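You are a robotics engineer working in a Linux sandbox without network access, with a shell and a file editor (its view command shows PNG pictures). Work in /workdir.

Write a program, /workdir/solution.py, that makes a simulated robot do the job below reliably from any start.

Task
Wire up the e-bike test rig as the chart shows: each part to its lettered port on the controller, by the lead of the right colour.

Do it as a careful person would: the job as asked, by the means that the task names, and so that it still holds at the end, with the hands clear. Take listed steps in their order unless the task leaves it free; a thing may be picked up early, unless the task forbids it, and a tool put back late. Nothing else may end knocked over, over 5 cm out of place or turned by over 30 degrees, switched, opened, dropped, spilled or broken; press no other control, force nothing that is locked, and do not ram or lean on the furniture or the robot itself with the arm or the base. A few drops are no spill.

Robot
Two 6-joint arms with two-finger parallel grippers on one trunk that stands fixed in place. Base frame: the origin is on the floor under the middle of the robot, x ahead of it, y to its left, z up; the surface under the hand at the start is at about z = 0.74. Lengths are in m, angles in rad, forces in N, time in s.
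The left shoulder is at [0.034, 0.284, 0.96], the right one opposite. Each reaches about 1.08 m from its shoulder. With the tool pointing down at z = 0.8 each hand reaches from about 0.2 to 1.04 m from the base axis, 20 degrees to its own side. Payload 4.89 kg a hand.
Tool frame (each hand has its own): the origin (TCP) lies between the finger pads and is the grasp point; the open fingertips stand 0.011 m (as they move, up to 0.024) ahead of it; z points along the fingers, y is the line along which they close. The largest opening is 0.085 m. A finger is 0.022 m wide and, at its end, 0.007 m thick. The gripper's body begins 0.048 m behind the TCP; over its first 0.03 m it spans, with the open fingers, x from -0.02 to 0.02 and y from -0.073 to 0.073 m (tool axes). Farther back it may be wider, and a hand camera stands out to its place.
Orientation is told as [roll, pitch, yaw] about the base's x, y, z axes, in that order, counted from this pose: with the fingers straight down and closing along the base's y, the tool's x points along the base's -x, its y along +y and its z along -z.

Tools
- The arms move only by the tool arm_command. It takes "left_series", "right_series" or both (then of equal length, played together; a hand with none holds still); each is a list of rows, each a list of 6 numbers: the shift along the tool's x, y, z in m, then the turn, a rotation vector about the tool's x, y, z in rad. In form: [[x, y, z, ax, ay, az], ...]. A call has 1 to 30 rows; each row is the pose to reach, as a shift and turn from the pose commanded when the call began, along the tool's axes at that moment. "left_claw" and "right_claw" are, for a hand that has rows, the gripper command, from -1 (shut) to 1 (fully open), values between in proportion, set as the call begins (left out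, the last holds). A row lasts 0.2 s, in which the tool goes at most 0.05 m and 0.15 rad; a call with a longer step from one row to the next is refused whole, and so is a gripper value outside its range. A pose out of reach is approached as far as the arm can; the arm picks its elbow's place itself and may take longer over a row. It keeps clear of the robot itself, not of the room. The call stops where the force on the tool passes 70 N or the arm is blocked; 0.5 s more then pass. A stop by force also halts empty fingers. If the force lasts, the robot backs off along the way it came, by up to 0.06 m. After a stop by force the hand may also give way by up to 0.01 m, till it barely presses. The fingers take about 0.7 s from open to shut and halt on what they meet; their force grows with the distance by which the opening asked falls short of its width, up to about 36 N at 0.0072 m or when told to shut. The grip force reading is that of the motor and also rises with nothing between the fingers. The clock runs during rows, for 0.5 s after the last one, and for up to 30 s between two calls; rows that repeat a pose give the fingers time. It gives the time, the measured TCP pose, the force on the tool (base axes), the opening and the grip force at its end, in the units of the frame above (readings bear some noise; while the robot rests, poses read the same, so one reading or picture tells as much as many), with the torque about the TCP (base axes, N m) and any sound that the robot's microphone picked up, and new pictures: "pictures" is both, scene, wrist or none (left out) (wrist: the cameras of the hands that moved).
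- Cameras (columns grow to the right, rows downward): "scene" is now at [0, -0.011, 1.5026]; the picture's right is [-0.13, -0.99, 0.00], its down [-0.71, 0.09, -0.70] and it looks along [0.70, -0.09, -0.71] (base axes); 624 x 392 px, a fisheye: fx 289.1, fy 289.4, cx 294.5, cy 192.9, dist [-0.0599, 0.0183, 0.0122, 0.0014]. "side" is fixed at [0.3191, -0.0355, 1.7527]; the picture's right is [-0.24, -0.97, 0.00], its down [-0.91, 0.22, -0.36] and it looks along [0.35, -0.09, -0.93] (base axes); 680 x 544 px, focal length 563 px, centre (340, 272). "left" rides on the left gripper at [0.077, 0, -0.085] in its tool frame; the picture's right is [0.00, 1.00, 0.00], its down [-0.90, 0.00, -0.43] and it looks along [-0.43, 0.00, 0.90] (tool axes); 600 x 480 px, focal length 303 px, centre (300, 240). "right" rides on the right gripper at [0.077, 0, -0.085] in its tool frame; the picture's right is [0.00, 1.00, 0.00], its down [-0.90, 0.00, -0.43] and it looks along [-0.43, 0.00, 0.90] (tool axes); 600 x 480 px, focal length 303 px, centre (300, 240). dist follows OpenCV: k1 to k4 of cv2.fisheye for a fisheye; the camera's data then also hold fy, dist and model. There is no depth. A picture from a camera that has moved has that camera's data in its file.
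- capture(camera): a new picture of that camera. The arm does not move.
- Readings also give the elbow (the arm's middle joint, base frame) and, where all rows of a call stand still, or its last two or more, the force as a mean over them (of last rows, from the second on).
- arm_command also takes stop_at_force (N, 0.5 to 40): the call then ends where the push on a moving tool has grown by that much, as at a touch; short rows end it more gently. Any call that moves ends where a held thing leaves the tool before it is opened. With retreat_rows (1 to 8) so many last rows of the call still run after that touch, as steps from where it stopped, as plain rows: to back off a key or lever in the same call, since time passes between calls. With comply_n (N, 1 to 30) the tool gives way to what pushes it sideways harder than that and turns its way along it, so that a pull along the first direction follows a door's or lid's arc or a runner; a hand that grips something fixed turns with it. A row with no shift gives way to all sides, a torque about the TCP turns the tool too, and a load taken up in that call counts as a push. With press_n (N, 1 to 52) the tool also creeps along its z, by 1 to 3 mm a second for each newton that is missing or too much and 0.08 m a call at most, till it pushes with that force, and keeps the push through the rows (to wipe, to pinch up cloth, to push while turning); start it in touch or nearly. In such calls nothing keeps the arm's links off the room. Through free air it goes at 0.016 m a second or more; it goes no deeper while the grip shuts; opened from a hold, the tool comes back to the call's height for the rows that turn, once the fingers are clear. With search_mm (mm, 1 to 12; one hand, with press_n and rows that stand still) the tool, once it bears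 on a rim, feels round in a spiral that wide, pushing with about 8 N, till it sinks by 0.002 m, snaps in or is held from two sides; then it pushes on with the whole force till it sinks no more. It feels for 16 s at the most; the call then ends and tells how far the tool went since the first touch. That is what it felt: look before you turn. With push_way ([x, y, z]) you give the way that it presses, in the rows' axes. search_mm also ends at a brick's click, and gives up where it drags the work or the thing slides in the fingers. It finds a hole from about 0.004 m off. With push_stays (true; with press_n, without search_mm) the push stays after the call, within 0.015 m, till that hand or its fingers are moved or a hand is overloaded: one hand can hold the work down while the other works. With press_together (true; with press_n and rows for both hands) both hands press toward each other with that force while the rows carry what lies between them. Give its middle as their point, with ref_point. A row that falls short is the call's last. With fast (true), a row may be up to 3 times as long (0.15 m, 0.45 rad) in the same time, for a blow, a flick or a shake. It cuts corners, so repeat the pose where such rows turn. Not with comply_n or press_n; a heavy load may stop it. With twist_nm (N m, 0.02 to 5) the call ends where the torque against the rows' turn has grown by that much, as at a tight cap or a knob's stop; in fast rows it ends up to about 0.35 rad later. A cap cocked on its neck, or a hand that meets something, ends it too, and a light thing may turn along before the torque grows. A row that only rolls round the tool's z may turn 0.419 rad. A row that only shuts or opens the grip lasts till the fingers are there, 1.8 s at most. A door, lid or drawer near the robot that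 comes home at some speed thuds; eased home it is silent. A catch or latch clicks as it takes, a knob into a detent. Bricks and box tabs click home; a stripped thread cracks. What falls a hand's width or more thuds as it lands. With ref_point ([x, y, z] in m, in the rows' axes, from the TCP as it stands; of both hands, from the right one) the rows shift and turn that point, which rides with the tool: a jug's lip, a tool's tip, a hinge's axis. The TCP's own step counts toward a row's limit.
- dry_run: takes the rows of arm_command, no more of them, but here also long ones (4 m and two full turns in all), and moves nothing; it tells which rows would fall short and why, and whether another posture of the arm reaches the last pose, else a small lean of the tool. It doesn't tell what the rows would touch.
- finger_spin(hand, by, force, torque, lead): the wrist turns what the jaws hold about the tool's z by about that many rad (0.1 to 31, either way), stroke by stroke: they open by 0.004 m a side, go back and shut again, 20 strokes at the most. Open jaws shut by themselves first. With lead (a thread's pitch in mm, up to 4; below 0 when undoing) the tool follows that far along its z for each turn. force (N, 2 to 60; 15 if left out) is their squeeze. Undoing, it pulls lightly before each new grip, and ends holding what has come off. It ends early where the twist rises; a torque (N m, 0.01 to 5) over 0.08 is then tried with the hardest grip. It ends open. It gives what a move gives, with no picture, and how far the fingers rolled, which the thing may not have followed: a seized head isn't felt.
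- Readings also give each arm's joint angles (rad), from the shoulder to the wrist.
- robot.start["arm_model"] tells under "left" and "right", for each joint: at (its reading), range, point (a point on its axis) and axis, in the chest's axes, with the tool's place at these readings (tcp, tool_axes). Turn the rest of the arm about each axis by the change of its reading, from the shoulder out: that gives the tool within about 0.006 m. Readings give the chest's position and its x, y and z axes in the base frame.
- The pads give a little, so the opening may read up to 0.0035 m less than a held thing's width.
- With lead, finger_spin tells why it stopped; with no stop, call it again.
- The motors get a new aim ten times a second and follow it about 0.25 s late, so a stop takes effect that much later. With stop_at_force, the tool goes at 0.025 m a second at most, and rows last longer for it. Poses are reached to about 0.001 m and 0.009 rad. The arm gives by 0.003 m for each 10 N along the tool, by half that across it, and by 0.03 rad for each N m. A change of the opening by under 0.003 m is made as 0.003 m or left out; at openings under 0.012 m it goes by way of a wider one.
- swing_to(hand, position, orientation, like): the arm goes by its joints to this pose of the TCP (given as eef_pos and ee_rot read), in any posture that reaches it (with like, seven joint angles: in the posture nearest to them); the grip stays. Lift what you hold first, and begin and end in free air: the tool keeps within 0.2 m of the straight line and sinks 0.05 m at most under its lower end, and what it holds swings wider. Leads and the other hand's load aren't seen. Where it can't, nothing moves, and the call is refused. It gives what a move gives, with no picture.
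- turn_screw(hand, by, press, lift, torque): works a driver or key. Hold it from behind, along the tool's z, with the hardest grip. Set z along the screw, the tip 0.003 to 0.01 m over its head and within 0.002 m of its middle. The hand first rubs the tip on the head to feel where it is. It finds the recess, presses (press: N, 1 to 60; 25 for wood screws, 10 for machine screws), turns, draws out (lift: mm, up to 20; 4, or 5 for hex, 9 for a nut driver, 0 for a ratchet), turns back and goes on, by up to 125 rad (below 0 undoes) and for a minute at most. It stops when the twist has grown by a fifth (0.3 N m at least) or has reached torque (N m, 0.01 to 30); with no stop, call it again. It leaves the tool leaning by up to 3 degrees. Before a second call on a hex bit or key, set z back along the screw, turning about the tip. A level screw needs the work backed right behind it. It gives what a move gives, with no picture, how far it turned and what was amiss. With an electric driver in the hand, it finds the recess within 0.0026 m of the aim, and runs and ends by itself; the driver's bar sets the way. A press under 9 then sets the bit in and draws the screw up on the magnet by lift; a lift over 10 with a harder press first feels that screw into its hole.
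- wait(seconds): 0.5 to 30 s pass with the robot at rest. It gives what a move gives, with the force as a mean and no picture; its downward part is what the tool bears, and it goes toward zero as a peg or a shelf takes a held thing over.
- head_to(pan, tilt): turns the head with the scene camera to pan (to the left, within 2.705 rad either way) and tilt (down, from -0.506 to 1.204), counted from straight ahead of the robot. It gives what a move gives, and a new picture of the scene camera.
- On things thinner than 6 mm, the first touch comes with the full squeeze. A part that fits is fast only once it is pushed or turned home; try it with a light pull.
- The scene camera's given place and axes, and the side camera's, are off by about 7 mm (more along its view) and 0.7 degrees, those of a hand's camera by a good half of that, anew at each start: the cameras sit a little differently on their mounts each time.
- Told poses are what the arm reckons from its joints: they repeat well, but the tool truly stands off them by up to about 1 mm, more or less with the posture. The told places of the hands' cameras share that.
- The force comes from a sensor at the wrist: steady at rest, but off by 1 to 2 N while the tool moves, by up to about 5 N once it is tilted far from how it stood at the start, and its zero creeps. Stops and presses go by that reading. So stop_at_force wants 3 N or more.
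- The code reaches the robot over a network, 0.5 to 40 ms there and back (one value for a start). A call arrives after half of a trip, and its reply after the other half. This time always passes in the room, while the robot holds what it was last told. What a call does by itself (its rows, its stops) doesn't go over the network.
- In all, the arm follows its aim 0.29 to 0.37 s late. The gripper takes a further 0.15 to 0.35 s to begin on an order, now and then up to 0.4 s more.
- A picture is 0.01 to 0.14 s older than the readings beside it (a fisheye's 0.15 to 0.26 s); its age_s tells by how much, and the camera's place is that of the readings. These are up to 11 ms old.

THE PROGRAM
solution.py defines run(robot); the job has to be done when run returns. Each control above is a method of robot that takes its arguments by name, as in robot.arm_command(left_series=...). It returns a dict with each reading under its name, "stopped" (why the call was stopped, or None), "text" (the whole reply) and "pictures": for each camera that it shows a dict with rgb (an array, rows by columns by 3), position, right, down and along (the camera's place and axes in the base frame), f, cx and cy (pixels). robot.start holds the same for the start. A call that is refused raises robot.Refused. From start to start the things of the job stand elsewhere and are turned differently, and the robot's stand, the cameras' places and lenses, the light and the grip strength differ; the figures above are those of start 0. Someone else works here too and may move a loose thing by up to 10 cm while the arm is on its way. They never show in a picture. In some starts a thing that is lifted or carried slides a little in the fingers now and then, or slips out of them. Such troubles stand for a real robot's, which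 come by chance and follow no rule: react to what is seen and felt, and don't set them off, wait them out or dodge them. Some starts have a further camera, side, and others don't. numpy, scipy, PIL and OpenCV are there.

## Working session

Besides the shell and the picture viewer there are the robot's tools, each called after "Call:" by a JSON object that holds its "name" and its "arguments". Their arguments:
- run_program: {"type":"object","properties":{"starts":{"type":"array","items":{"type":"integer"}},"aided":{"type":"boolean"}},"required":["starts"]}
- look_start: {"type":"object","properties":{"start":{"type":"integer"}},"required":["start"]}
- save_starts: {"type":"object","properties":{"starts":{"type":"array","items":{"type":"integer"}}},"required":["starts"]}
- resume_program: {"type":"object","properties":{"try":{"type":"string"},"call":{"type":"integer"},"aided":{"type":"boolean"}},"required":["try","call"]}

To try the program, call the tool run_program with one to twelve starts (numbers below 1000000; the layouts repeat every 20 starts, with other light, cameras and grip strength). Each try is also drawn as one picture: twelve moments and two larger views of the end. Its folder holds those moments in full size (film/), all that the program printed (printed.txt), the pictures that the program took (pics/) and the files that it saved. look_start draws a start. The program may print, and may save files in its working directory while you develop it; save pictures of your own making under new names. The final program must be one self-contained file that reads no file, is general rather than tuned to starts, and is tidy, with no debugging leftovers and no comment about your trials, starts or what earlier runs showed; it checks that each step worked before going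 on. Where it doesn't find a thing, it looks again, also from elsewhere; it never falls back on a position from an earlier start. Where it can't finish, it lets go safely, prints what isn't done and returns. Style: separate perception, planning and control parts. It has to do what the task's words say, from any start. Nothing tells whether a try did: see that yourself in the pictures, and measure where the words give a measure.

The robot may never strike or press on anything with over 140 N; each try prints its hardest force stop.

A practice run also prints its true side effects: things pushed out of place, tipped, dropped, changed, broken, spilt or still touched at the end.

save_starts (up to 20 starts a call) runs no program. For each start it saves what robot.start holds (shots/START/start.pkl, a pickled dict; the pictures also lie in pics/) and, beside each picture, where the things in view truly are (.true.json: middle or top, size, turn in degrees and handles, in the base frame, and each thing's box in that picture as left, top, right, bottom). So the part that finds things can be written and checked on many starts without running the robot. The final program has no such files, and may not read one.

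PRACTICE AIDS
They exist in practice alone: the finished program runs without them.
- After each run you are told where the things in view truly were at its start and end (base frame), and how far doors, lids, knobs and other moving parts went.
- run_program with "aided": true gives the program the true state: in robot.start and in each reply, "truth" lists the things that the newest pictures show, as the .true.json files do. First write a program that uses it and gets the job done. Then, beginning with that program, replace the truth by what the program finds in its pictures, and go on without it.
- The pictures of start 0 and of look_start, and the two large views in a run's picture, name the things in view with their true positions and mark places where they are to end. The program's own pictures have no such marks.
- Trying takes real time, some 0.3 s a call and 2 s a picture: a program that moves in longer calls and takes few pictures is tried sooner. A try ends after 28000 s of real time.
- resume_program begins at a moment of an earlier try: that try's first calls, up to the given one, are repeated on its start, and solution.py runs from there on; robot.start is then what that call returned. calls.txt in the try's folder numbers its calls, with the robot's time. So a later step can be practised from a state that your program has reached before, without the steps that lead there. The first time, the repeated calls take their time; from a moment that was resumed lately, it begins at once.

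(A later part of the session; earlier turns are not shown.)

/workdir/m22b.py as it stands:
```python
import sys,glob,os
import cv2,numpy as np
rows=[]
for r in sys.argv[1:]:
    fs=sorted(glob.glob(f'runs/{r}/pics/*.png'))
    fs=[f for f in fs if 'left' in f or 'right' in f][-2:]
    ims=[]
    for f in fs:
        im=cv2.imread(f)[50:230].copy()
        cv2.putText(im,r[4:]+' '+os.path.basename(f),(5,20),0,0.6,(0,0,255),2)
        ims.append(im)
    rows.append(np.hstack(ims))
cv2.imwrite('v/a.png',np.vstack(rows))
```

View /workdir/v/a.png

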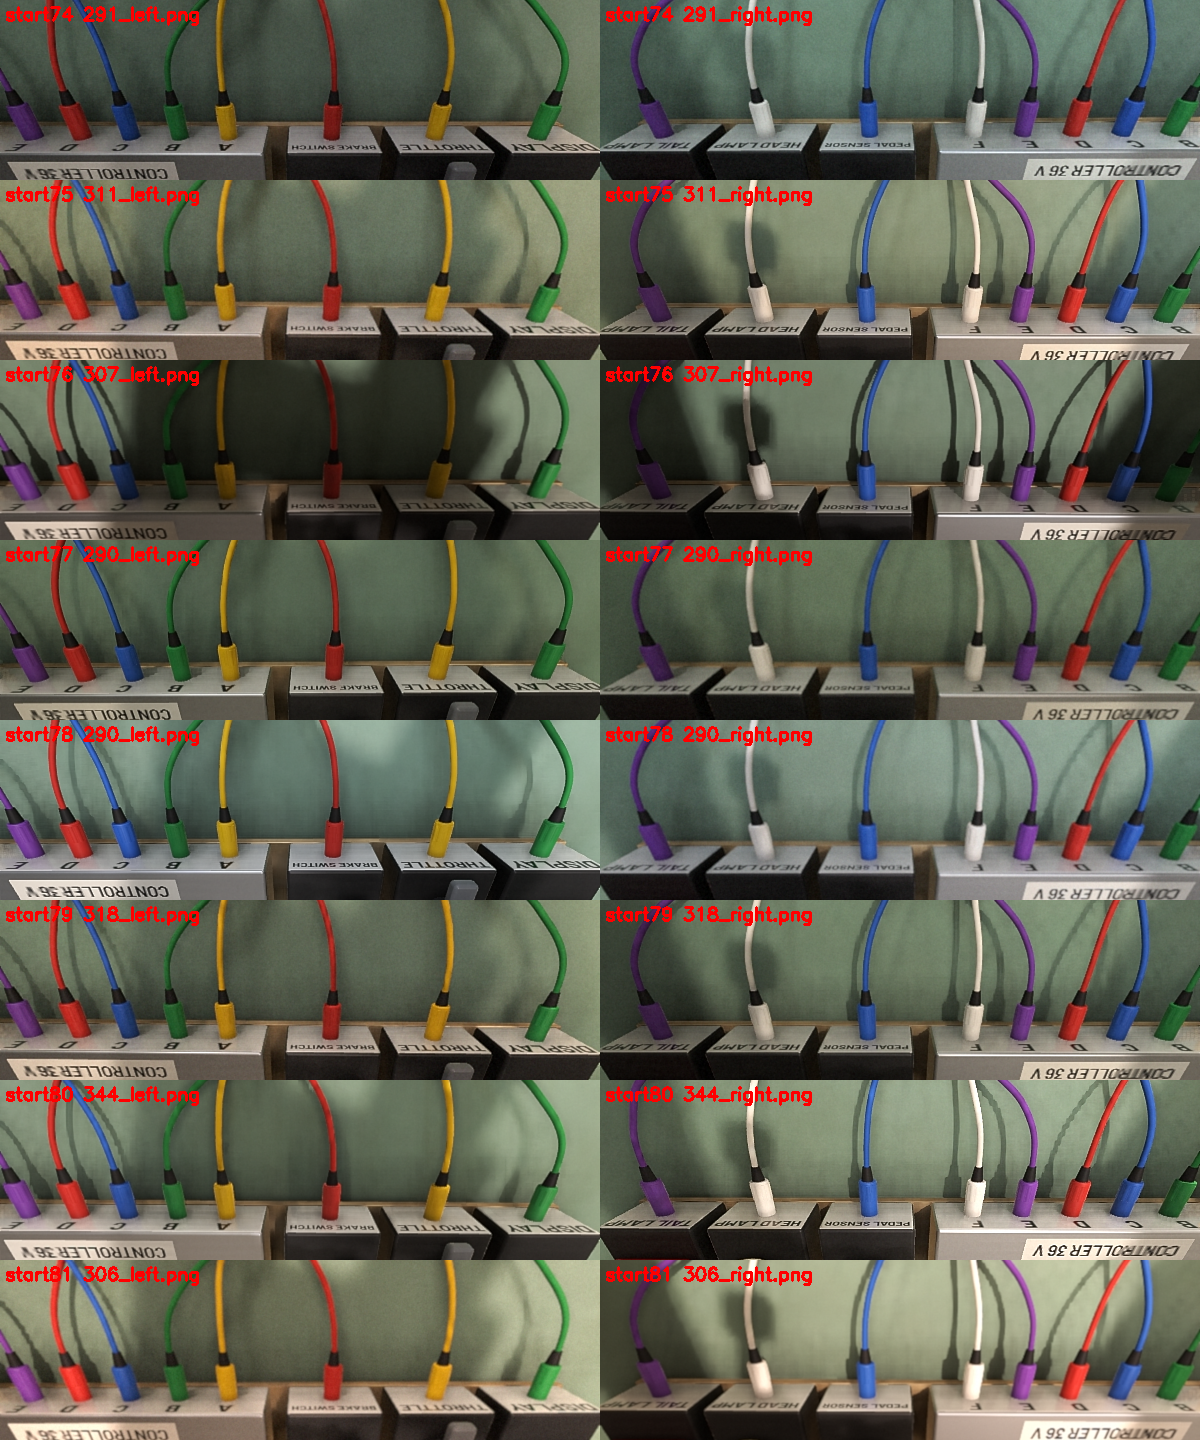

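Call:
{"name": "run_program", "arguments": {"starts": [83,84,85,87,88,89,90,91,92,93]}}

```text
start 83: the program ran to its end; ended at 818 s after 306 calls; force stops 0; side effects: none; picture: runs/023_start83/film.png
truly, at the start (base frame, m): green lead middle [0.555, 0.363, 0.744]; green plug middle [0.672, 0.337, 0.746], turned -116.0 degrees; green plug middle [0.639, 0.275, 0.747], turned -123.0 degrees; yellow lead middle [0.613, -0.013, 0.743]; yellow plug middle [0.713, 0.052, 0.746], turned -71.0 degrees; yellow plug middle [0.732, -0.004, 0.746], turned -71.0 degrees; red lead middle [0.594, 0.262, 0.743]; red plug middle [0.704, 0.217, 0.746], turned -126.0 degrees; red plug middle [0.669, 0.169, 0.746], turned -127.0 degrees; blue lead middle [0.607, -0.241, 0.743]; blue plug middle [0.706, -0.174, 0.746], turned -71.0 degrees; blue plug middle [0.726, -0.231, 0.746], turned -71.0 degrees; white lead middle [0.488, -0.216, 0.745]; white plug middle [0.613, -0.189, 0.747], turned -85.0 degrees; white plug middle [0.592, -0.257, 0.747], turned -89.0 degrees; purple lead middle [0.555, -0.15, 0.743]
truly, at the end (base frame, m): green lead middle [0.673, 0.176, 0.759]; green plug middle [0.762, 0.315, 0.774], turned -90.0 degrees; green plug middle [0.762, 0.037, 0.774], turned -90.0 degrees; yellow lead middle [0.652, 0.158, 0.757]; yellow plug middle [0.762, 0.235, 0.774], turned -90.0 degrees; yellow plug middle [0.762, 0.075, 0.774], turned -90.0 degrees; red lead middle [0.656, 0.057, 0.756]; red plug middle [0.762, 0.155, 0.774], turned -90.0 degrees; red plug middle [0.762, -0.039, 0.774], turned -90.0 degrees; blue lead middle [0.656, -0.097, 0.757]; blue plug middle [0.762, -0.001, 0.774], turned -90.0 degrees; blue plug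 middle [0.762, -0.195, 0.774], turned -90.0 degrees; white lead middle [0.657, -0.188, 0.757]; white plug middle [0.762, -0.115, 0.774], turned -90.0 degrees; white plug middle [0.762, -0.275, 0.774], turned -90.0 degrees; purple lead middle [0.673, -0.215, 0.757]
All leads are wired as the chart shows.

start 84: the program ran to its end; ended at 761 s after 290 calls; force stops 0; side effects: none; picture: runs/023_start84/film.png
truly, at the start (base frame, m): green lead middle [0.646, 0.306, 0.743]; green plug middle [0.759, 0.346, 0.746], turned -85.0 degrees; green plug middle [0.764, 0.286, 0.746], turned -85.0 degrees; yellow lead middle [0.657, 0.109, 0.743]; yellow plug middle [0.768, 0.125, 0.746], turned -102.0 degrees; yellow plug middle [0.774, 0.061, 0.746], turned -100.0 degrees; red lead middle [0.583, 0.194, 0.743]; red plug middle [0.706, 0.211, 0.746], turned -93.0 degrees; red plug middle [0.69, 0.149, 0.746], turned -98.0 degrees; blue lead middle [0.631, -0.106, 0.743]; blue plug middle [0.749, -0.093, 0.746], turned -98.0 degrees; blue plug middle [0.741, -0.153, 0.746], turned -98.0 degrees; white lead middle [0.564, -0.344, 0.743]; white plug middle [0.639, -0.252, 0.746], turned -53.0 degrees; white plug middle [0.675, -0.3, 0.746], turned -53.0 degrees; purple lead middle [0.642, -0.009, 0.743]
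truly, at the end (base frame, m): green lead middle [0.722, 0.226, 0.757]; green plug middle [0.812, 0.365, 0.774], turned -90.0 degrees; green plug middle [0.812, 0.087, 0.774], turned -90.0 degrees; yellow lead middle [0.702, 0.204, 0.757]; yellow plug middle [0.812, 0.285, 0.774], turned -90.0 degrees; yellow plug middle [0.812, 0.125, 0.774], turned -90.0 degrees; red lead middle [0.706, 0.107, 0.757]; red plug middle [0.812, 0.205, 0.774], turned -90.0 degrees; red plug middle [0.812, 0.011, 0.774], turned -90.0 degrees; blue lead middle [0.706, -0.049, 0.757]; blue plug middle [0.812, 0.049, 0.774], turned -90.0 degrees; blue plug middle [0.812, -0.145, 0.774], turned -90.0 degrees; white lead middle [0.703, -0.148, 0.756]; white plug middle [0.812, -0.065, 0.774], turned -90.0 degrees; white plug middle [0.812, -0.225, 0.774], turned -90.0 degrees; purple lead middle [0.723, -0.166, 0.757]
All leads are wired as the chart shows.

start 85: the program ran to its end; ended at 705 s after 274 calls; force stops 0; side effects: none; picture: runs/023_start85/film.png
truly, at the start (base frame, m): green lead middle [0.574, 0.22, 0.743]; green plug middle [0.686, 0.178, 0.746], turned -125.0 degrees; green plug middle [0.651, 0.129, 0.746], turned -125.0 degrees; yellow lead middle [0.669, -0.083, 0.743]; yellow plug middle [0.762, -0.009, 0.746], turned -66.0 degrees; yellow plug middle [0.786, -0.064, 0.746], turned -66.0 degrees; red lead middle [0.631, 0.055, 0.743]; red plug middle [0.737, 0.111, 0.746], turned -77.0 degrees; red plug middle [0.751, 0.052, 0.746], turned -77.0 degrees; blue lead middle [0.588, -0.283, 0.744]; blue plug middle [0.706, -0.296, 0.746], turned -107.0 degrees; blue plug middle [0.685, -0.352, 0.746], turned -111.0 degrees; white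 lead middle [0.617, -0.47, 0.743]; white plug middle [0.73, -0.433, 0.746], turned -86.0 degrees; white plug middle [0.734, -0.492, 0.746], turned -86.0 degrees; purple lead middle [0.628, -0.21, 0.743]
truly, at the end (base frame, m): green lead middle [0.722, 0.076, 0.758]; green plug middle [0.812, 0.215, 0.774], turned -89.0 degrees; green plug middle [0.812, -0.063, 0.774], turned -90.0 degrees; yellow lead middle [0.702, 0.053, 0.758]; yellow plug middle [0.812, 0.135, 0.774], turned -90.0 degrees; yellow plug middle [0.812, -0.025, 0.774], turned -90.0 degrees; red lead middle [0.706, -0.043, 0.755]; red plug middle [0.812, 0.055, 0.774], turned -89.0 degrees; red plug middle [0.812, -0.139, 0.774], turned -90.0 degrees; blue lead middle [0.705, -0.196, 0.758]; blue plug middle [0.812, -0.101, 0.774], turned -90.0 degrees; blue plug middle [0.812, -0.295, 0.774], turned -90.0 degrees; white lead middle [0.703, -0.297, 0.756]; white plug middle [0.812, -0.215, 0.774], turned -90.0 degrees; white plug middle [0.812, -0.375, 0.774], turned -90.0 degrees; purple lead middle [0.723, -0.315, 0.757]
All leads are wired as the chart shows.

start 87: the program ran to its end; ended at 619 s after 250 calls; force stops 0; side effects: none; picture: runs/023_start87/film.png
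truly, at the start (base frame, m): green lead middle [0.688, 0.34, 0.743]; green plug middle [0.808, 0.339, 0.746], turned -105.0 degrees; green plug middle [0.792, 0.281, 0.746], turned -105.0 degrees; yellow lead middle [0.673, 0.091, 0.743]; yellow plug middle [0.787, 0.059, 0.746], turned -120.0 degrees; yellow plug middle [0.757, 0.007, 0.746], turned -120.0 degrees; red lead middle [0.681, 0.187, 0.743]; red plug middle [0.798, 0.16, 0.746], turned -117.0 degrees; red plug middle [0.77, 0.107, 0.746], turned -117.0 degrees; blue lead middle [0.685, -0.27, 0.746]; blue plug middle [0.749, -0.173, 0.746], turned -46.0 degrees; blue plug middle [0.793, -0.214, 0.746], turned -54.0 degrees; white lead middle [0.69, -0.317, 0.743]; white plug middle [0.815, -0.333, 0.746], turned -110.0 degrees; white plug middle [0.78, -0.383, 0.746], turned -105.0 degrees; purple lead middle [0.718, -0.103, 0.743]
truly, at the end (base frame, m): green lead middle [0.771, 0.175, 0.762]; green plug middle [0.862, 0.315, 0.774], turned -90.0 degrees; green plug middle [0.862, 0.037, 0.774], turned -90.0 degrees; yellow lead middle [0.752, 0.153, 0.756]; yellow plug middle [0.862, 0.235, 0.774], turned -90.0 degrees; yellow plug middle [0.862, 0.075, 0.774], turned -90.0 degrees; red lead middle [0.756, 0.059, 0.756]; red plug middle [0.862, 0.155, 0.774], turned -90.0 degrees; red plug middle [0.862, -0.039, 0.774], turned -90.0 degrees; blue lead middle [0.756, -0.096, 0.758]; blue plug middle [0.862, -0.001, 0.774], turned -90.0 degrees; blue plug middle [0.862, -0.195, 0.774], turned -90.0 degrees; white lead middle [0.752, -0.194, 0.757]; white plug middle [0.862, -0.115, 0.774], turned -90.0 degrees; white plug middle [0.862, -0.275, 0.774], turned -90.0 degrees; purple lead middle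 [0.772, -0.212, 0.763]
All leads are wired as the chart shows.

start 88: the program ran to its end; ended at 632 s after 249 calls; force stops 0; side effects: none; picture: runs/023_start88/film.png
truly, at the start (base frame, m): green lead middle [0.597, 0.257, 0.743]; green plug middle [0.71, 0.295, 0.746], turned -86.0 degrees; green plug middle [0.714, 0.235, 0.746], turned -86.0 degrees; yellow lead middle [0.723, 0.028, 0.743]; yellow plug middle [0.819, 0.098, 0.746], turned -68.0 degrees; yellow plug middle [0.841, 0.042, 0.746], turned -68.0 degrees; red lead middle [0.705, 0.195, 0.743]; red plug middle [0.826, 0.213, 0.746], turned -105.0 degrees; red plug middle [0.811, 0.154, 0.746], turned -105.0 degrees; blue lead middle [0.661, -0.178, 0.744]; blue plug middle [0.782, -0.181, 0.746], turned -104.0 degrees; blue plug middle [0.762, -0.24, 0.746], turned -106.0 degrees; white lead middle [0.569, -0.322, 0.743]; white plug middle [0.679, -0.277, 0.746], turned -82.0 degrees; white plug middle [0.687, -0.336, 0.746], turned -82.0 degrees; purple lead middle [0.731, -0.167, 0.743]
truly, at the end (base frame, m): green lead middle [0.772, 0.176, 0.758]; green plug middle [0.862, 0.315, 0.774], turned -90.0 degrees; green plug middle [0.862, 0.037, 0.774], turned -90.0 degrees; yellow lead middle [0.752, 0.154, 0.758]; yellow plug middle [0.862, 0.235, 0.774], turned -90.0 degrees; yellow plug middle [0.862, 0.075, 0.774], turned -90.0 degrees; red lead middle [0.757, 0.05, 0.756]; red plug middle [0.862, 0.155, 0.774], turned -90.0 degrees; red plug middle [0.862, -0.039, 0.774], turned -90.0 degrees; blue lead middle [0.756, -0.097, 0.758]; blue plug middle [0.862, -0.001, 0.774], turned -90.0 degrees; blue plug middle [0.862, -0.195, 0.774], turned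 -90.0 degrees; white lead middle [0.752, -0.194, 0.757]; white plug middle [0.862, -0.115, 0.774], turned -90.0 degrees; white plug middle [0.862, -0.275, 0.774], turned -90.0 degrees; purple lead middle [0.773, -0.215, 0.757]
All leads are wired as the chart shows.

start 89: the program ran to its end; ended at 786 s after 302 calls; force stops 0; side effects: none; picture: runs/023_start89/film.png
truly, at the start (base frame, m): green lead middle [0.633, 0.294, 0.743]; green plug middle [0.731, 0.362, 0.746], turned -70.0 degrees; green plug middle [0.751, 0.305, 0.746], turned -70.0 degrees; yellow lead middle [0.562, 0.084, 0.743]; yellow plug middle [0.681, 0.095, 0.746], turned -99.0 degrees; yellow plug middle [0.671, 0.036, 0.746], turned -99.0 degrees; red lead middle [0.519, 0.196, 0.743]; red plug middle [0.638, 0.196, 0.746], turned -104.0 degrees; red plug middle [0.623, 0.138, 0.746], turned -104.0 degrees; blue lead middle [0.569, -0.134, 0.744]; blue plug middle [0.689, -0.156, 0.746], turned -115.0 degrees; blue plug middle [0.658, -0.21, 0.746], turned -111.0 degrees; white lead middle [0.62, -0.361, 0.743]; white plug middle [0.708, -0.281, 0.746], turned -62.0 degrees; white plug middle [0.736, -0.334, 0.746], turned -62.0 degrees; purple lead middle [0.541, -0.092, 0.743]
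truly, at the end (base frame, m): green lead middle [0.671, 0.175, 0.761]; green plug middle [0.762, 0.315, 0.774], turned -90.0 degrees; green plug middle [0.762, 0.037, 0.774], turned -90.0 degrees; yellow lead middle [0.653, 0.156, 0.755]; yellow plug middle [0.762, 0.235, 0.774], turned -90.0 degrees; yellow plug middle [0.762, 0.075, 0.774], turned -90.0 degrees; red lead middle [0.66, 0.059, 0.758]; red plug middle [0.762, 0.155, 0.774], turned -90.0 degrees; red plug middle [0.762, -0.039, 0.774], turned -90.0 degrees; blue lead middle [0.656, -0.097, 0.757]; blue plug middle [0.762, -0.001, 0.774], turned -90.0 degrees; blue plug middle [0.762, -0.195, 0.774], turned -90.0 degrees; white lead middle [0.652, -0.197, 0.756]; white plug middle [0.762, -0.115, 0.774], turned -90.0 degrees; white plug middle [0.762, -0.275, 0.774], turned -90.0 degrees; purple lead middle [0.673, -0.215, 0.757]
All leads are wired as the chart shows.

start 90: the program ran to its end; ended at 706 s after 262 calls; force stops 0; side effects: none; picture: runs/023_start90/film.png
truly, at the start (base frame, m): green lead middle [0.592, 0.205, 0.745]; green plug middle [0.656, 0.323, 0.747], turned -51.0 degrees; green plug middle [0.728, 0.183, 0.747], turned -80.0 degrees; yellow lead middle [0.577, -0.006, 0.744]; yellow plug middle [0.676, 0.061, 0.747], turned -67.0 degrees; yellow plug middle [0.695, 0.005, 0.746], turned -68.0 degrees; red lead middle [0.616, 0.148, 0.743]; red plug middle [0.734, 0.164, 0.746], turned -96.0 degrees; red plug middle [0.727, 0.103, 0.746], turned -99.0 degrees; blue lead middle [0.6, -0.209, 0.743]; blue plug middle [0.713, -0.171, 0.746], turned -86.0 degrees; blue plug middle [0.717, -0.231, 0.746], turned -86.0 degrees; white lead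 middle [0.606, -0.401, 0.743]; white plug middle [0.71, -0.343, 0.746], turned -76.0 degrees; white plug middle [0.725, -0.401, 0.746], turned -76.0 degrees; purple lead middle [0.628, -0.024, 0.744]
truly, at the end (base frame, m): green lead middle [0.672, 0.173, 0.758]; green plug middle [0.762, 0.315, 0.774], turned -90.0 degrees; green plug middle [0.762, 0.037, 0.774], turned -90.0 degrees; yellow lead middle [0.653, 0.156, 0.761]; yellow plug middle [0.762, 0.235, 0.774], turned -90.0 degrees; yellow plug middle [0.762, 0.075, 0.774], turned -90.0 degrees; red lead middle [0.656, 0.059, 0.755]; red plug middle [0.762, 0.155, 0.774], turned -90.0 degrees; red plug middle [0.762, -0.039, 0.774], turned -90.0 degrees; blue lead middle [0.656, -0.097, 0.758]; blue plug middle [0.762, -0.001, 0.774], turned -90.0 degrees; blue plug middle [0.762, -0.195, 0.774], turned -90.0 degrees; white lead middle [0.652, -0.194, 0.757]; white plug middle [0.762, -0.115, 0.774], turned -90.0 degrees; white plug middle [0.762, -0.275, 0.774], turned -90.0 degrees; purple lead middle [0.671, -0.215, 0.762]
All leads are wired as the chart shows.

start 91: the program ran to its end; ended at 667 s after 262 calls; force stops 0; side effects: none; picture: runs/023_start91/film.png
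truly, at the start (base frame, m): green lead middle [0.609, 0.306, 0.743]; green plug middle [0.728, 0.32, 0.746], turned -98.0 degrees; green plug middle [0.719, 0.261, 0.746], turned -98.0 degrees; yellow lead middle [0.598, 0.002, 0.743]; yellow plug middle [0.703, 0.058, 0.746], turned -77.0 degrees; yellow plug middle [0.717, -0.001, 0.746], turned -77.0 degrees; red lead middle [0.584, 0.129, 0.743]; red plug middle [0.694, 0.177, 0.746], turned -81.0 degrees; red plug middle [0.703, 0.118, 0.746], turned -81.0 degrees; blue lead middle [0.523, -0.151, 0.744]; blue plug middle [0.621, -0.095, 0.746], turned -76.0 degrees; blue plug middle [0.648, -0.145, 0.746], turned -79.0 degrees; white lead middle [0.628, -0.214, 0.743]; white plug middle [0.746, -0.175, 0.746], turned -101.0 degrees; white plug middle [0.735, -0.234, 0.746], turned -101.0 degrees; purple lead middle [0.619, -0.137, 0.743]
truly, at the end (base frame, m): green lead middle [0.672, 0.176, 0.757]; green plug middle [0.762, 0.315, 0.774], turned -90.0 degrees; green plug middle [0.762, 0.037, 0.774], turned -90.0 degrees; yellow lead middle [0.653, 0.149, 0.756]; yellow plug middle [0.762, 0.235, 0.774], turned -90.0 degrees; yellow plug middle [0.762, 0.075, 0.774], turned -90.0 degrees; red lead middle [0.656, 0.059, 0.755]; red plug middle [0.762, 0.155, 0.774], turned -90.0 degrees; red plug middle [0.762, -0.039, 0.774], turned -90.0 degrees; blue lead middle [0.655, -0.096, 0.758]; blue plug middle [0.762, -0.001, 0.774], turned -90.0 degrees; blue plug middle [0.762, -0.195, 0.774], turned -90.0 degrees; white lead middle [0.655, -0.212, 0.755]; white plug middle [0.762, -0.115, 0.774], turned -90.0 degrees; white plug middle [0.762, -0.275, 0.774], turned -90.0 degrees; purple lead middle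 [0.671, -0.215, 0.762]
All leads are wired as the chart shows.

start 92: the program ran to its end; ended at 638 s after 250 calls; force stops 0; side effects: none; picture: runs/023_start92/film.png
truly, at the start (base frame, m): green lead middle [0.645, 0.381, 0.743]; green plug middle [0.758, 0.342, 0.746], turned -124.0 degrees; green plug middle [0.725, 0.292, 0.746], turned -124.0 degrees; yellow lead middle [0.725, 0.047, 0.743]; yellow plug middle [0.845, 0.051, 0.746], turned -104.0 degrees; yellow plug middle [0.831, -0.008, 0.746], turned -103.0 degrees; red lead middle [0.633, 0.097, 0.744]; red plug middle [0.735, 0.167, 0.746], turned -70.0 degrees; red plug middle [0.754, 0.089, 0.746], turned -77.0 degrees; blue lead middle [0.713, -0.259, 0.743]; blue plug middle [0.8, -0.178, 0.746], turned -61.0 degrees; blue plug middle [0.828, -0.231, 0.746], turned -61.0 degrees; white lead middle [0.654, -0.393, 0.743]; white plug middle [0.757, -0.333, 0.746], turned -74.0 degrees; white plug middle [0.773, -0.391, 0.746], turned -74.0 degrees; purple lead middle [0.726, -0.108, 0.743]
truly, at the end (base frame, m): green lead middle [0.771, 0.176, 0.761]; green plug middle [0.862, 0.315, 0.774], turned -90.0 degrees; green plug middle [0.862, 0.037, 0.774], turned -90.0 degrees; yellow lead middle [0.753, 0.157, 0.755]; yellow plug middle [0.862, 0.235, 0.774], turned -90.0 degrees; yellow plug middle [0.862, 0.075, 0.774], turned -90.0 degrees; red lead middle [0.756, 0.06, 0.757]; red plug middle [0.862, 0.155, 0.774], turned -90.0 degrees; red plug middle [0.862, -0.039, 0.774], turned -90.0 degrees; blue lead middle [0.756, -0.097, 0.758]; blue plug middle [0.862, -0.001, 0.774], turned -90.0 degrees; blue plug middle [0.862, -0.195, 0.774], turned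 -90.0 degrees; white lead middle [0.752, -0.193, 0.757]; white plug middle [0.862, -0.115, 0.774], turned -90.0 degrees; white plug middle [0.862, -0.275, 0.774], turned -90.0 degrees; purple lead middle [0.778, -0.214, 0.769]
All leads are wired as the chart shows.

start 93: the program ran to its end; ended at 661 s after 262 calls; force stops 0; side effects: none; picture: runs/023_start93/film.png
truly, at the start (base frame, m): green lead middle [0.577, 0.381, 0.743]; green plug middle [0.69, 0.341, 0.746], turned -124.0 degrees; green plug middle [0.656, 0.291, 0.746], turned -124.0 degrees; yellow lead middle [0.535, 0.051, 0.744]; yellow plug middle [0.658, 0.081, 0.746], turned -87.0 degrees; yellow plug middle [0.642, 0.024, 0.747], turned -84.0 degrees; red lead middle [0.547, 0.152, 0.743]; red plug middle [0.653, 0.207, 0.746], turned -78.0 degrees; red plug middle [0.666, 0.148, 0.746], turned -78.0 degrees; blue lead middle [0.49, -0.092, 0.743]; blue plug middle [0.609, -0.085, 0.746], turned -101.0 degrees; blue plug middle [0.597, -0.144, 0.746], turned -101.0 degrees; white lead middle [0.575, -0.344, 0.743]; white plug middle [0.673, -0.277, 0.746], turned -70.0 degrees; white plug middle [0.693, -0.333, 0.746], turned -70.0 degrees; purple lead middle [0.618, -0.023, 0.743]
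truly, at the end (base frame, m): green lead middle [0.671, 0.175, 0.761]; green plug middle [0.762, 0.315, 0.774], turned -90.0 degrees; green plug middle [0.762, 0.037, 0.774], turned -90.0 degrees; yellow lead middle [0.653, 0.154, 0.755]; yellow plug middle [0.762, 0.235, 0.774], turned -90.0 degrees; yellow plug middle [0.762, 0.075, 0.774], turned -90.0 degrees; red lead middle [0.656, 0.06, 0.757]; red plug middle [0.762, 0.155, 0.774], turned -90.0 degrees; red plug middle [0.762, -0.039, 0.774], turned -90.0 degrees; blue lead middle [0.656, -0.099, 0.757]; blue plug middle [0.762, -0.001, 0.774], turned -90.0 degrees; blue plug middle [0.762, -0.195, 0.774], turned -90.0 degrees; white lead middle [0.653, -0.193, 0.755]; white plug middle [0.762, -0.115, 0.774], turned -90.0 degrees; white plug middle [0.762, -0.275, 0.774], turned -90.0 degrees; purple lead middle [0.671, -0.216, 0.762]
All leads are wired as the chart shows.
```

```bash
cd /workdir && sed -i 's/\[50:230\]/[70:225]/' m22b.py && python3 m22b.py 023_start8{3,4,5,7,8,9} 023_start9{0,1,2,3} && python3 - <<'E'
import cv2,numpy as np,glob
ims=[]
for r in sorted(glob.glob('runs/023_start*')):
    im=cv2.imread(r+'/film.png')[600:,710:1210]
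    cv2.putText(im,r[9:],(5,25),0,0.8,(0,0,255),2)
    ims.append(cv2.resize(im,(400,320)))
ims+= [np.zeros_like(ims[0])]*2
cv2.imwrite('v/b.png',np.vstack([np.hstack(ims[i:i+3]) for i in range(0,12,3)]))
E
cmp solution.py runs/023_start93/solution.py && echo unchanged; grep -n -i -E "open\(|imwrite|imread|pickle|truth|debug|start [0-9]|trial|TODO" solution.py; grep -n "print(" solution.py; sed -n 1,30p solution.py; tail -60 solution.py
```

```text
unchanged
1710:        print("All leads are wired as the chart shows.")
1712:        print(f"Stopped: {trouble!r}. Not wired: {', '.join(wiring.unwired()) if wiring.chart else 'all leads'}.")
"""Wires the e-bike test rig as its chart shows.

Lengths are in m, angles in rad, forces in N.  The file has four parts: geometry,
perception (pictures to things), planning (things to choices) and control (the arms).
"""
import itertools
from collections import Counter
from dataclasses import dataclass, field, replace

import cv2
import numpy as np
from scipy import ndimage
from scipy.optimize import least_squares, minimize
from scipy.spatial import cKDTree
from scipy.spatial.transform import Rotation

# =============================================================================================
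# Geometry
# =============================================================================================

TABLE_Z = 0.74
UP = np.array([0.0, 0.0, 1.0])

# The sockets, from left to right along the rig's front, counted from its middle.
SOCKET_OFFSETS = np.array([0.335, 0.255, 0.175, 0.095, 0.057, 0.019,
                           -0.019, -0.057, -0.095, -0.175, -0.255, -0.335])
PART_SOCKETS = (0, 1, 2, 9, 10, 11)
PORT_SOCKETS = (3, 4, 5, 6, 7, 8)
SOCKET_HEIGHT = 0.034
SOCKET_WIDTH = 0.0065
                snaps = self.arms.snaps
                if self.feel_socket(socket):
                    self.seated.add(socket)
                    loosened -= self.arms.snaps - snaps
                elif socket not in prouds:
                    self.seated.discard(socket)
                    loosened -= 1

    def unwired(self):
        return [colour for colour, sockets in self.chart.items() if not self.seated.issuperset(sockets)]

    # --- The whole job ---

    def take_a_step(self):
        """Surveys the table and seats a plug or moves a lead; False if nothing can be done."""
        scene, leads = self.survey()
        job = Planner(scene, leads, self.chart, self.seated, self.record).next_job()
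        if isinstance(job, Seating):
            self.seat(job, scene)
        elif job:
            self.move_lead(job)
        return job is not None

    def wire_up(self):
        idle_rounds = 0
        for _ in range(MAX_ROUNDS):
            if self.arms.pops or self.sockets_in_doubt or not self.unwired():
                self.check_sockets()
            if not self.unwired():
                if not self.arms.pops:
                    return
            elif self.take_a_step():
                idle_rounds = 0
            elif (idle_rounds := idle_rounds + 1) < 3:
                self.sockets_in_doubt = True
                self.record.failed_spots.clear()
            else:
                raise Unfinished("no plug is found within reach")
        raise Unfinished("too many attempts")

    def stand_clear(self):
        """Sets down what a hand still holds, and takes both hands away from the work."""
        for hand in self.hands:
            if hand.rig and hand.gap < 0.03:
                self.lower(hand, HIGH_TIPS)
                self.let_go(hand)
        if self.rig:
            poses = {hand: [survey_pose(hand.side, self.rig, 0.25, 0.25)] for hand in self.hands}
            self.arms.follow(poses, gap=WIDEST_GAP)


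def run(robot):
    wiring = Wiring(robot)
    try:
        wiring.prepare()
        wiring.wire_up()
        print("All leads are wired as the chart shows.")
    except Exception as trouble:  # Whatever ends the job early, the hands still have to let go.
        print(f"Stopped: {trouble!r}. Not wired: {', '.join(wiring.unwired()) if wiring.chart else 'all leads'}.")
    wiring.stand_clear()
```

View /workdir/v/a.png

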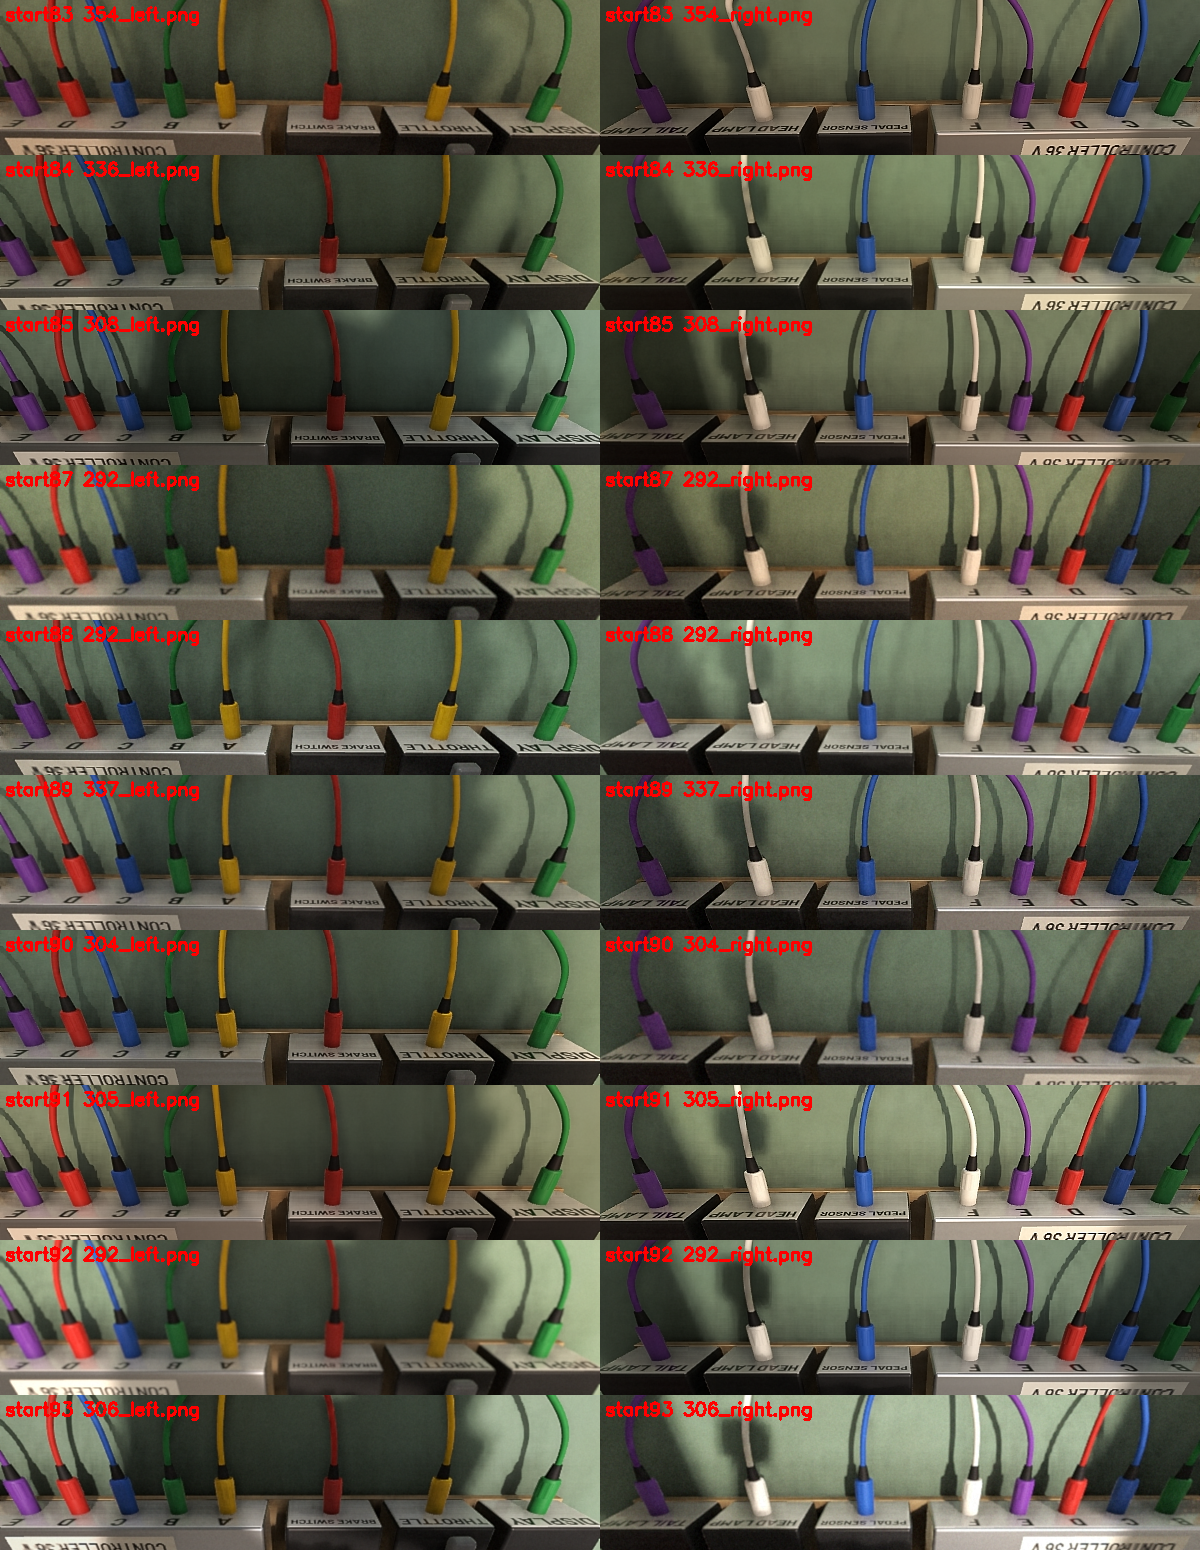

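View /workdir/v/b.png

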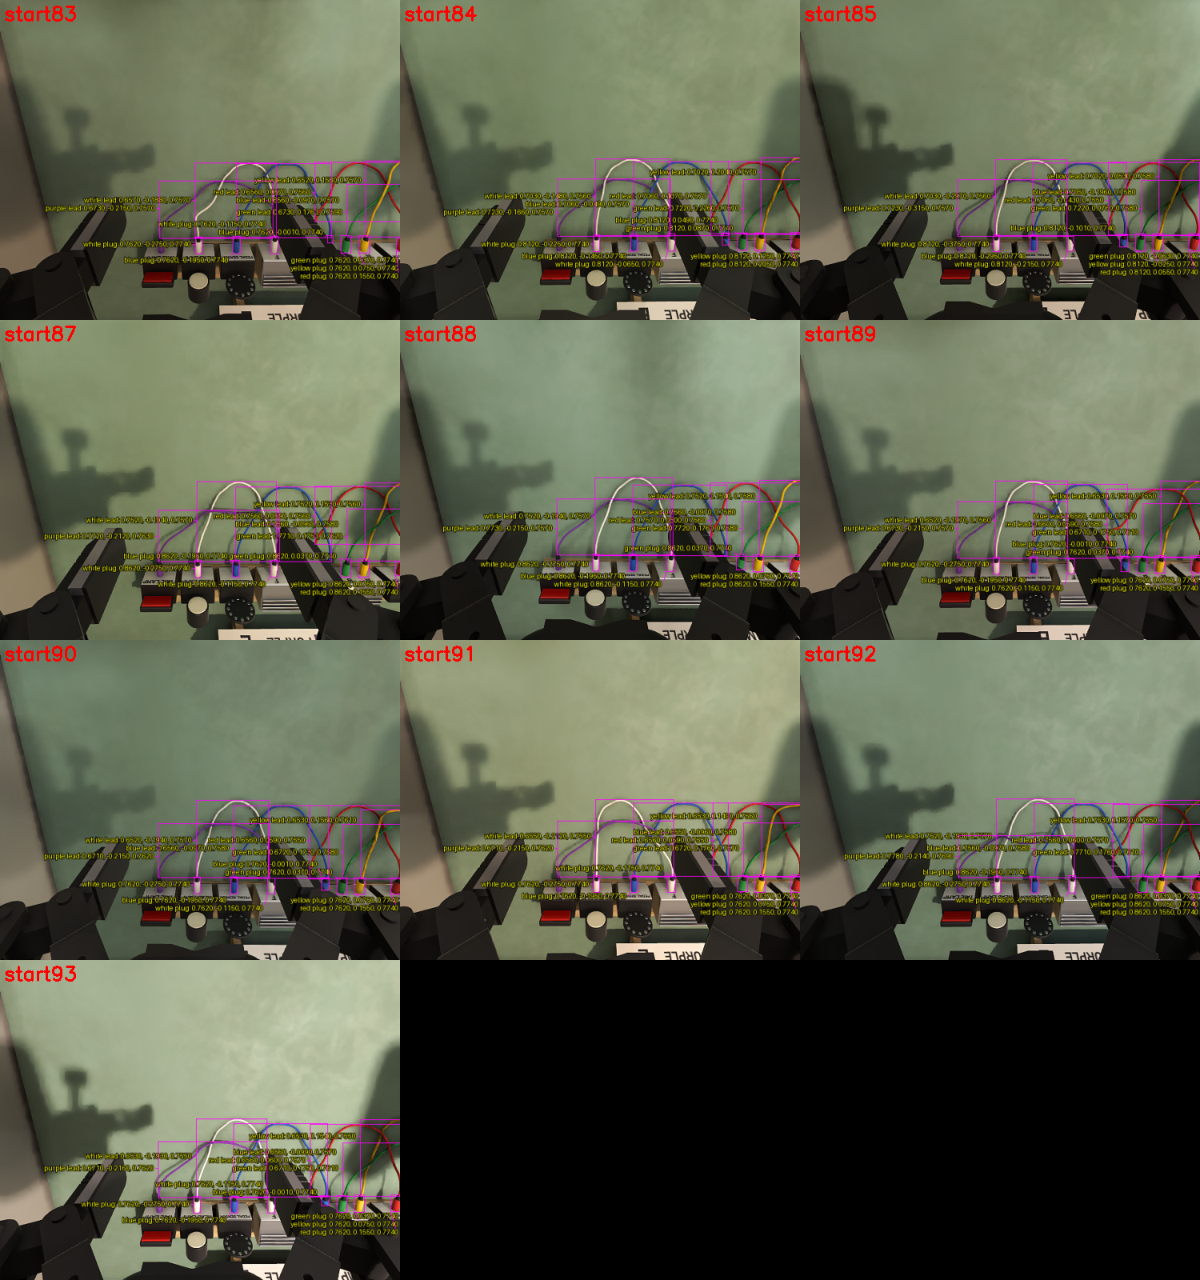

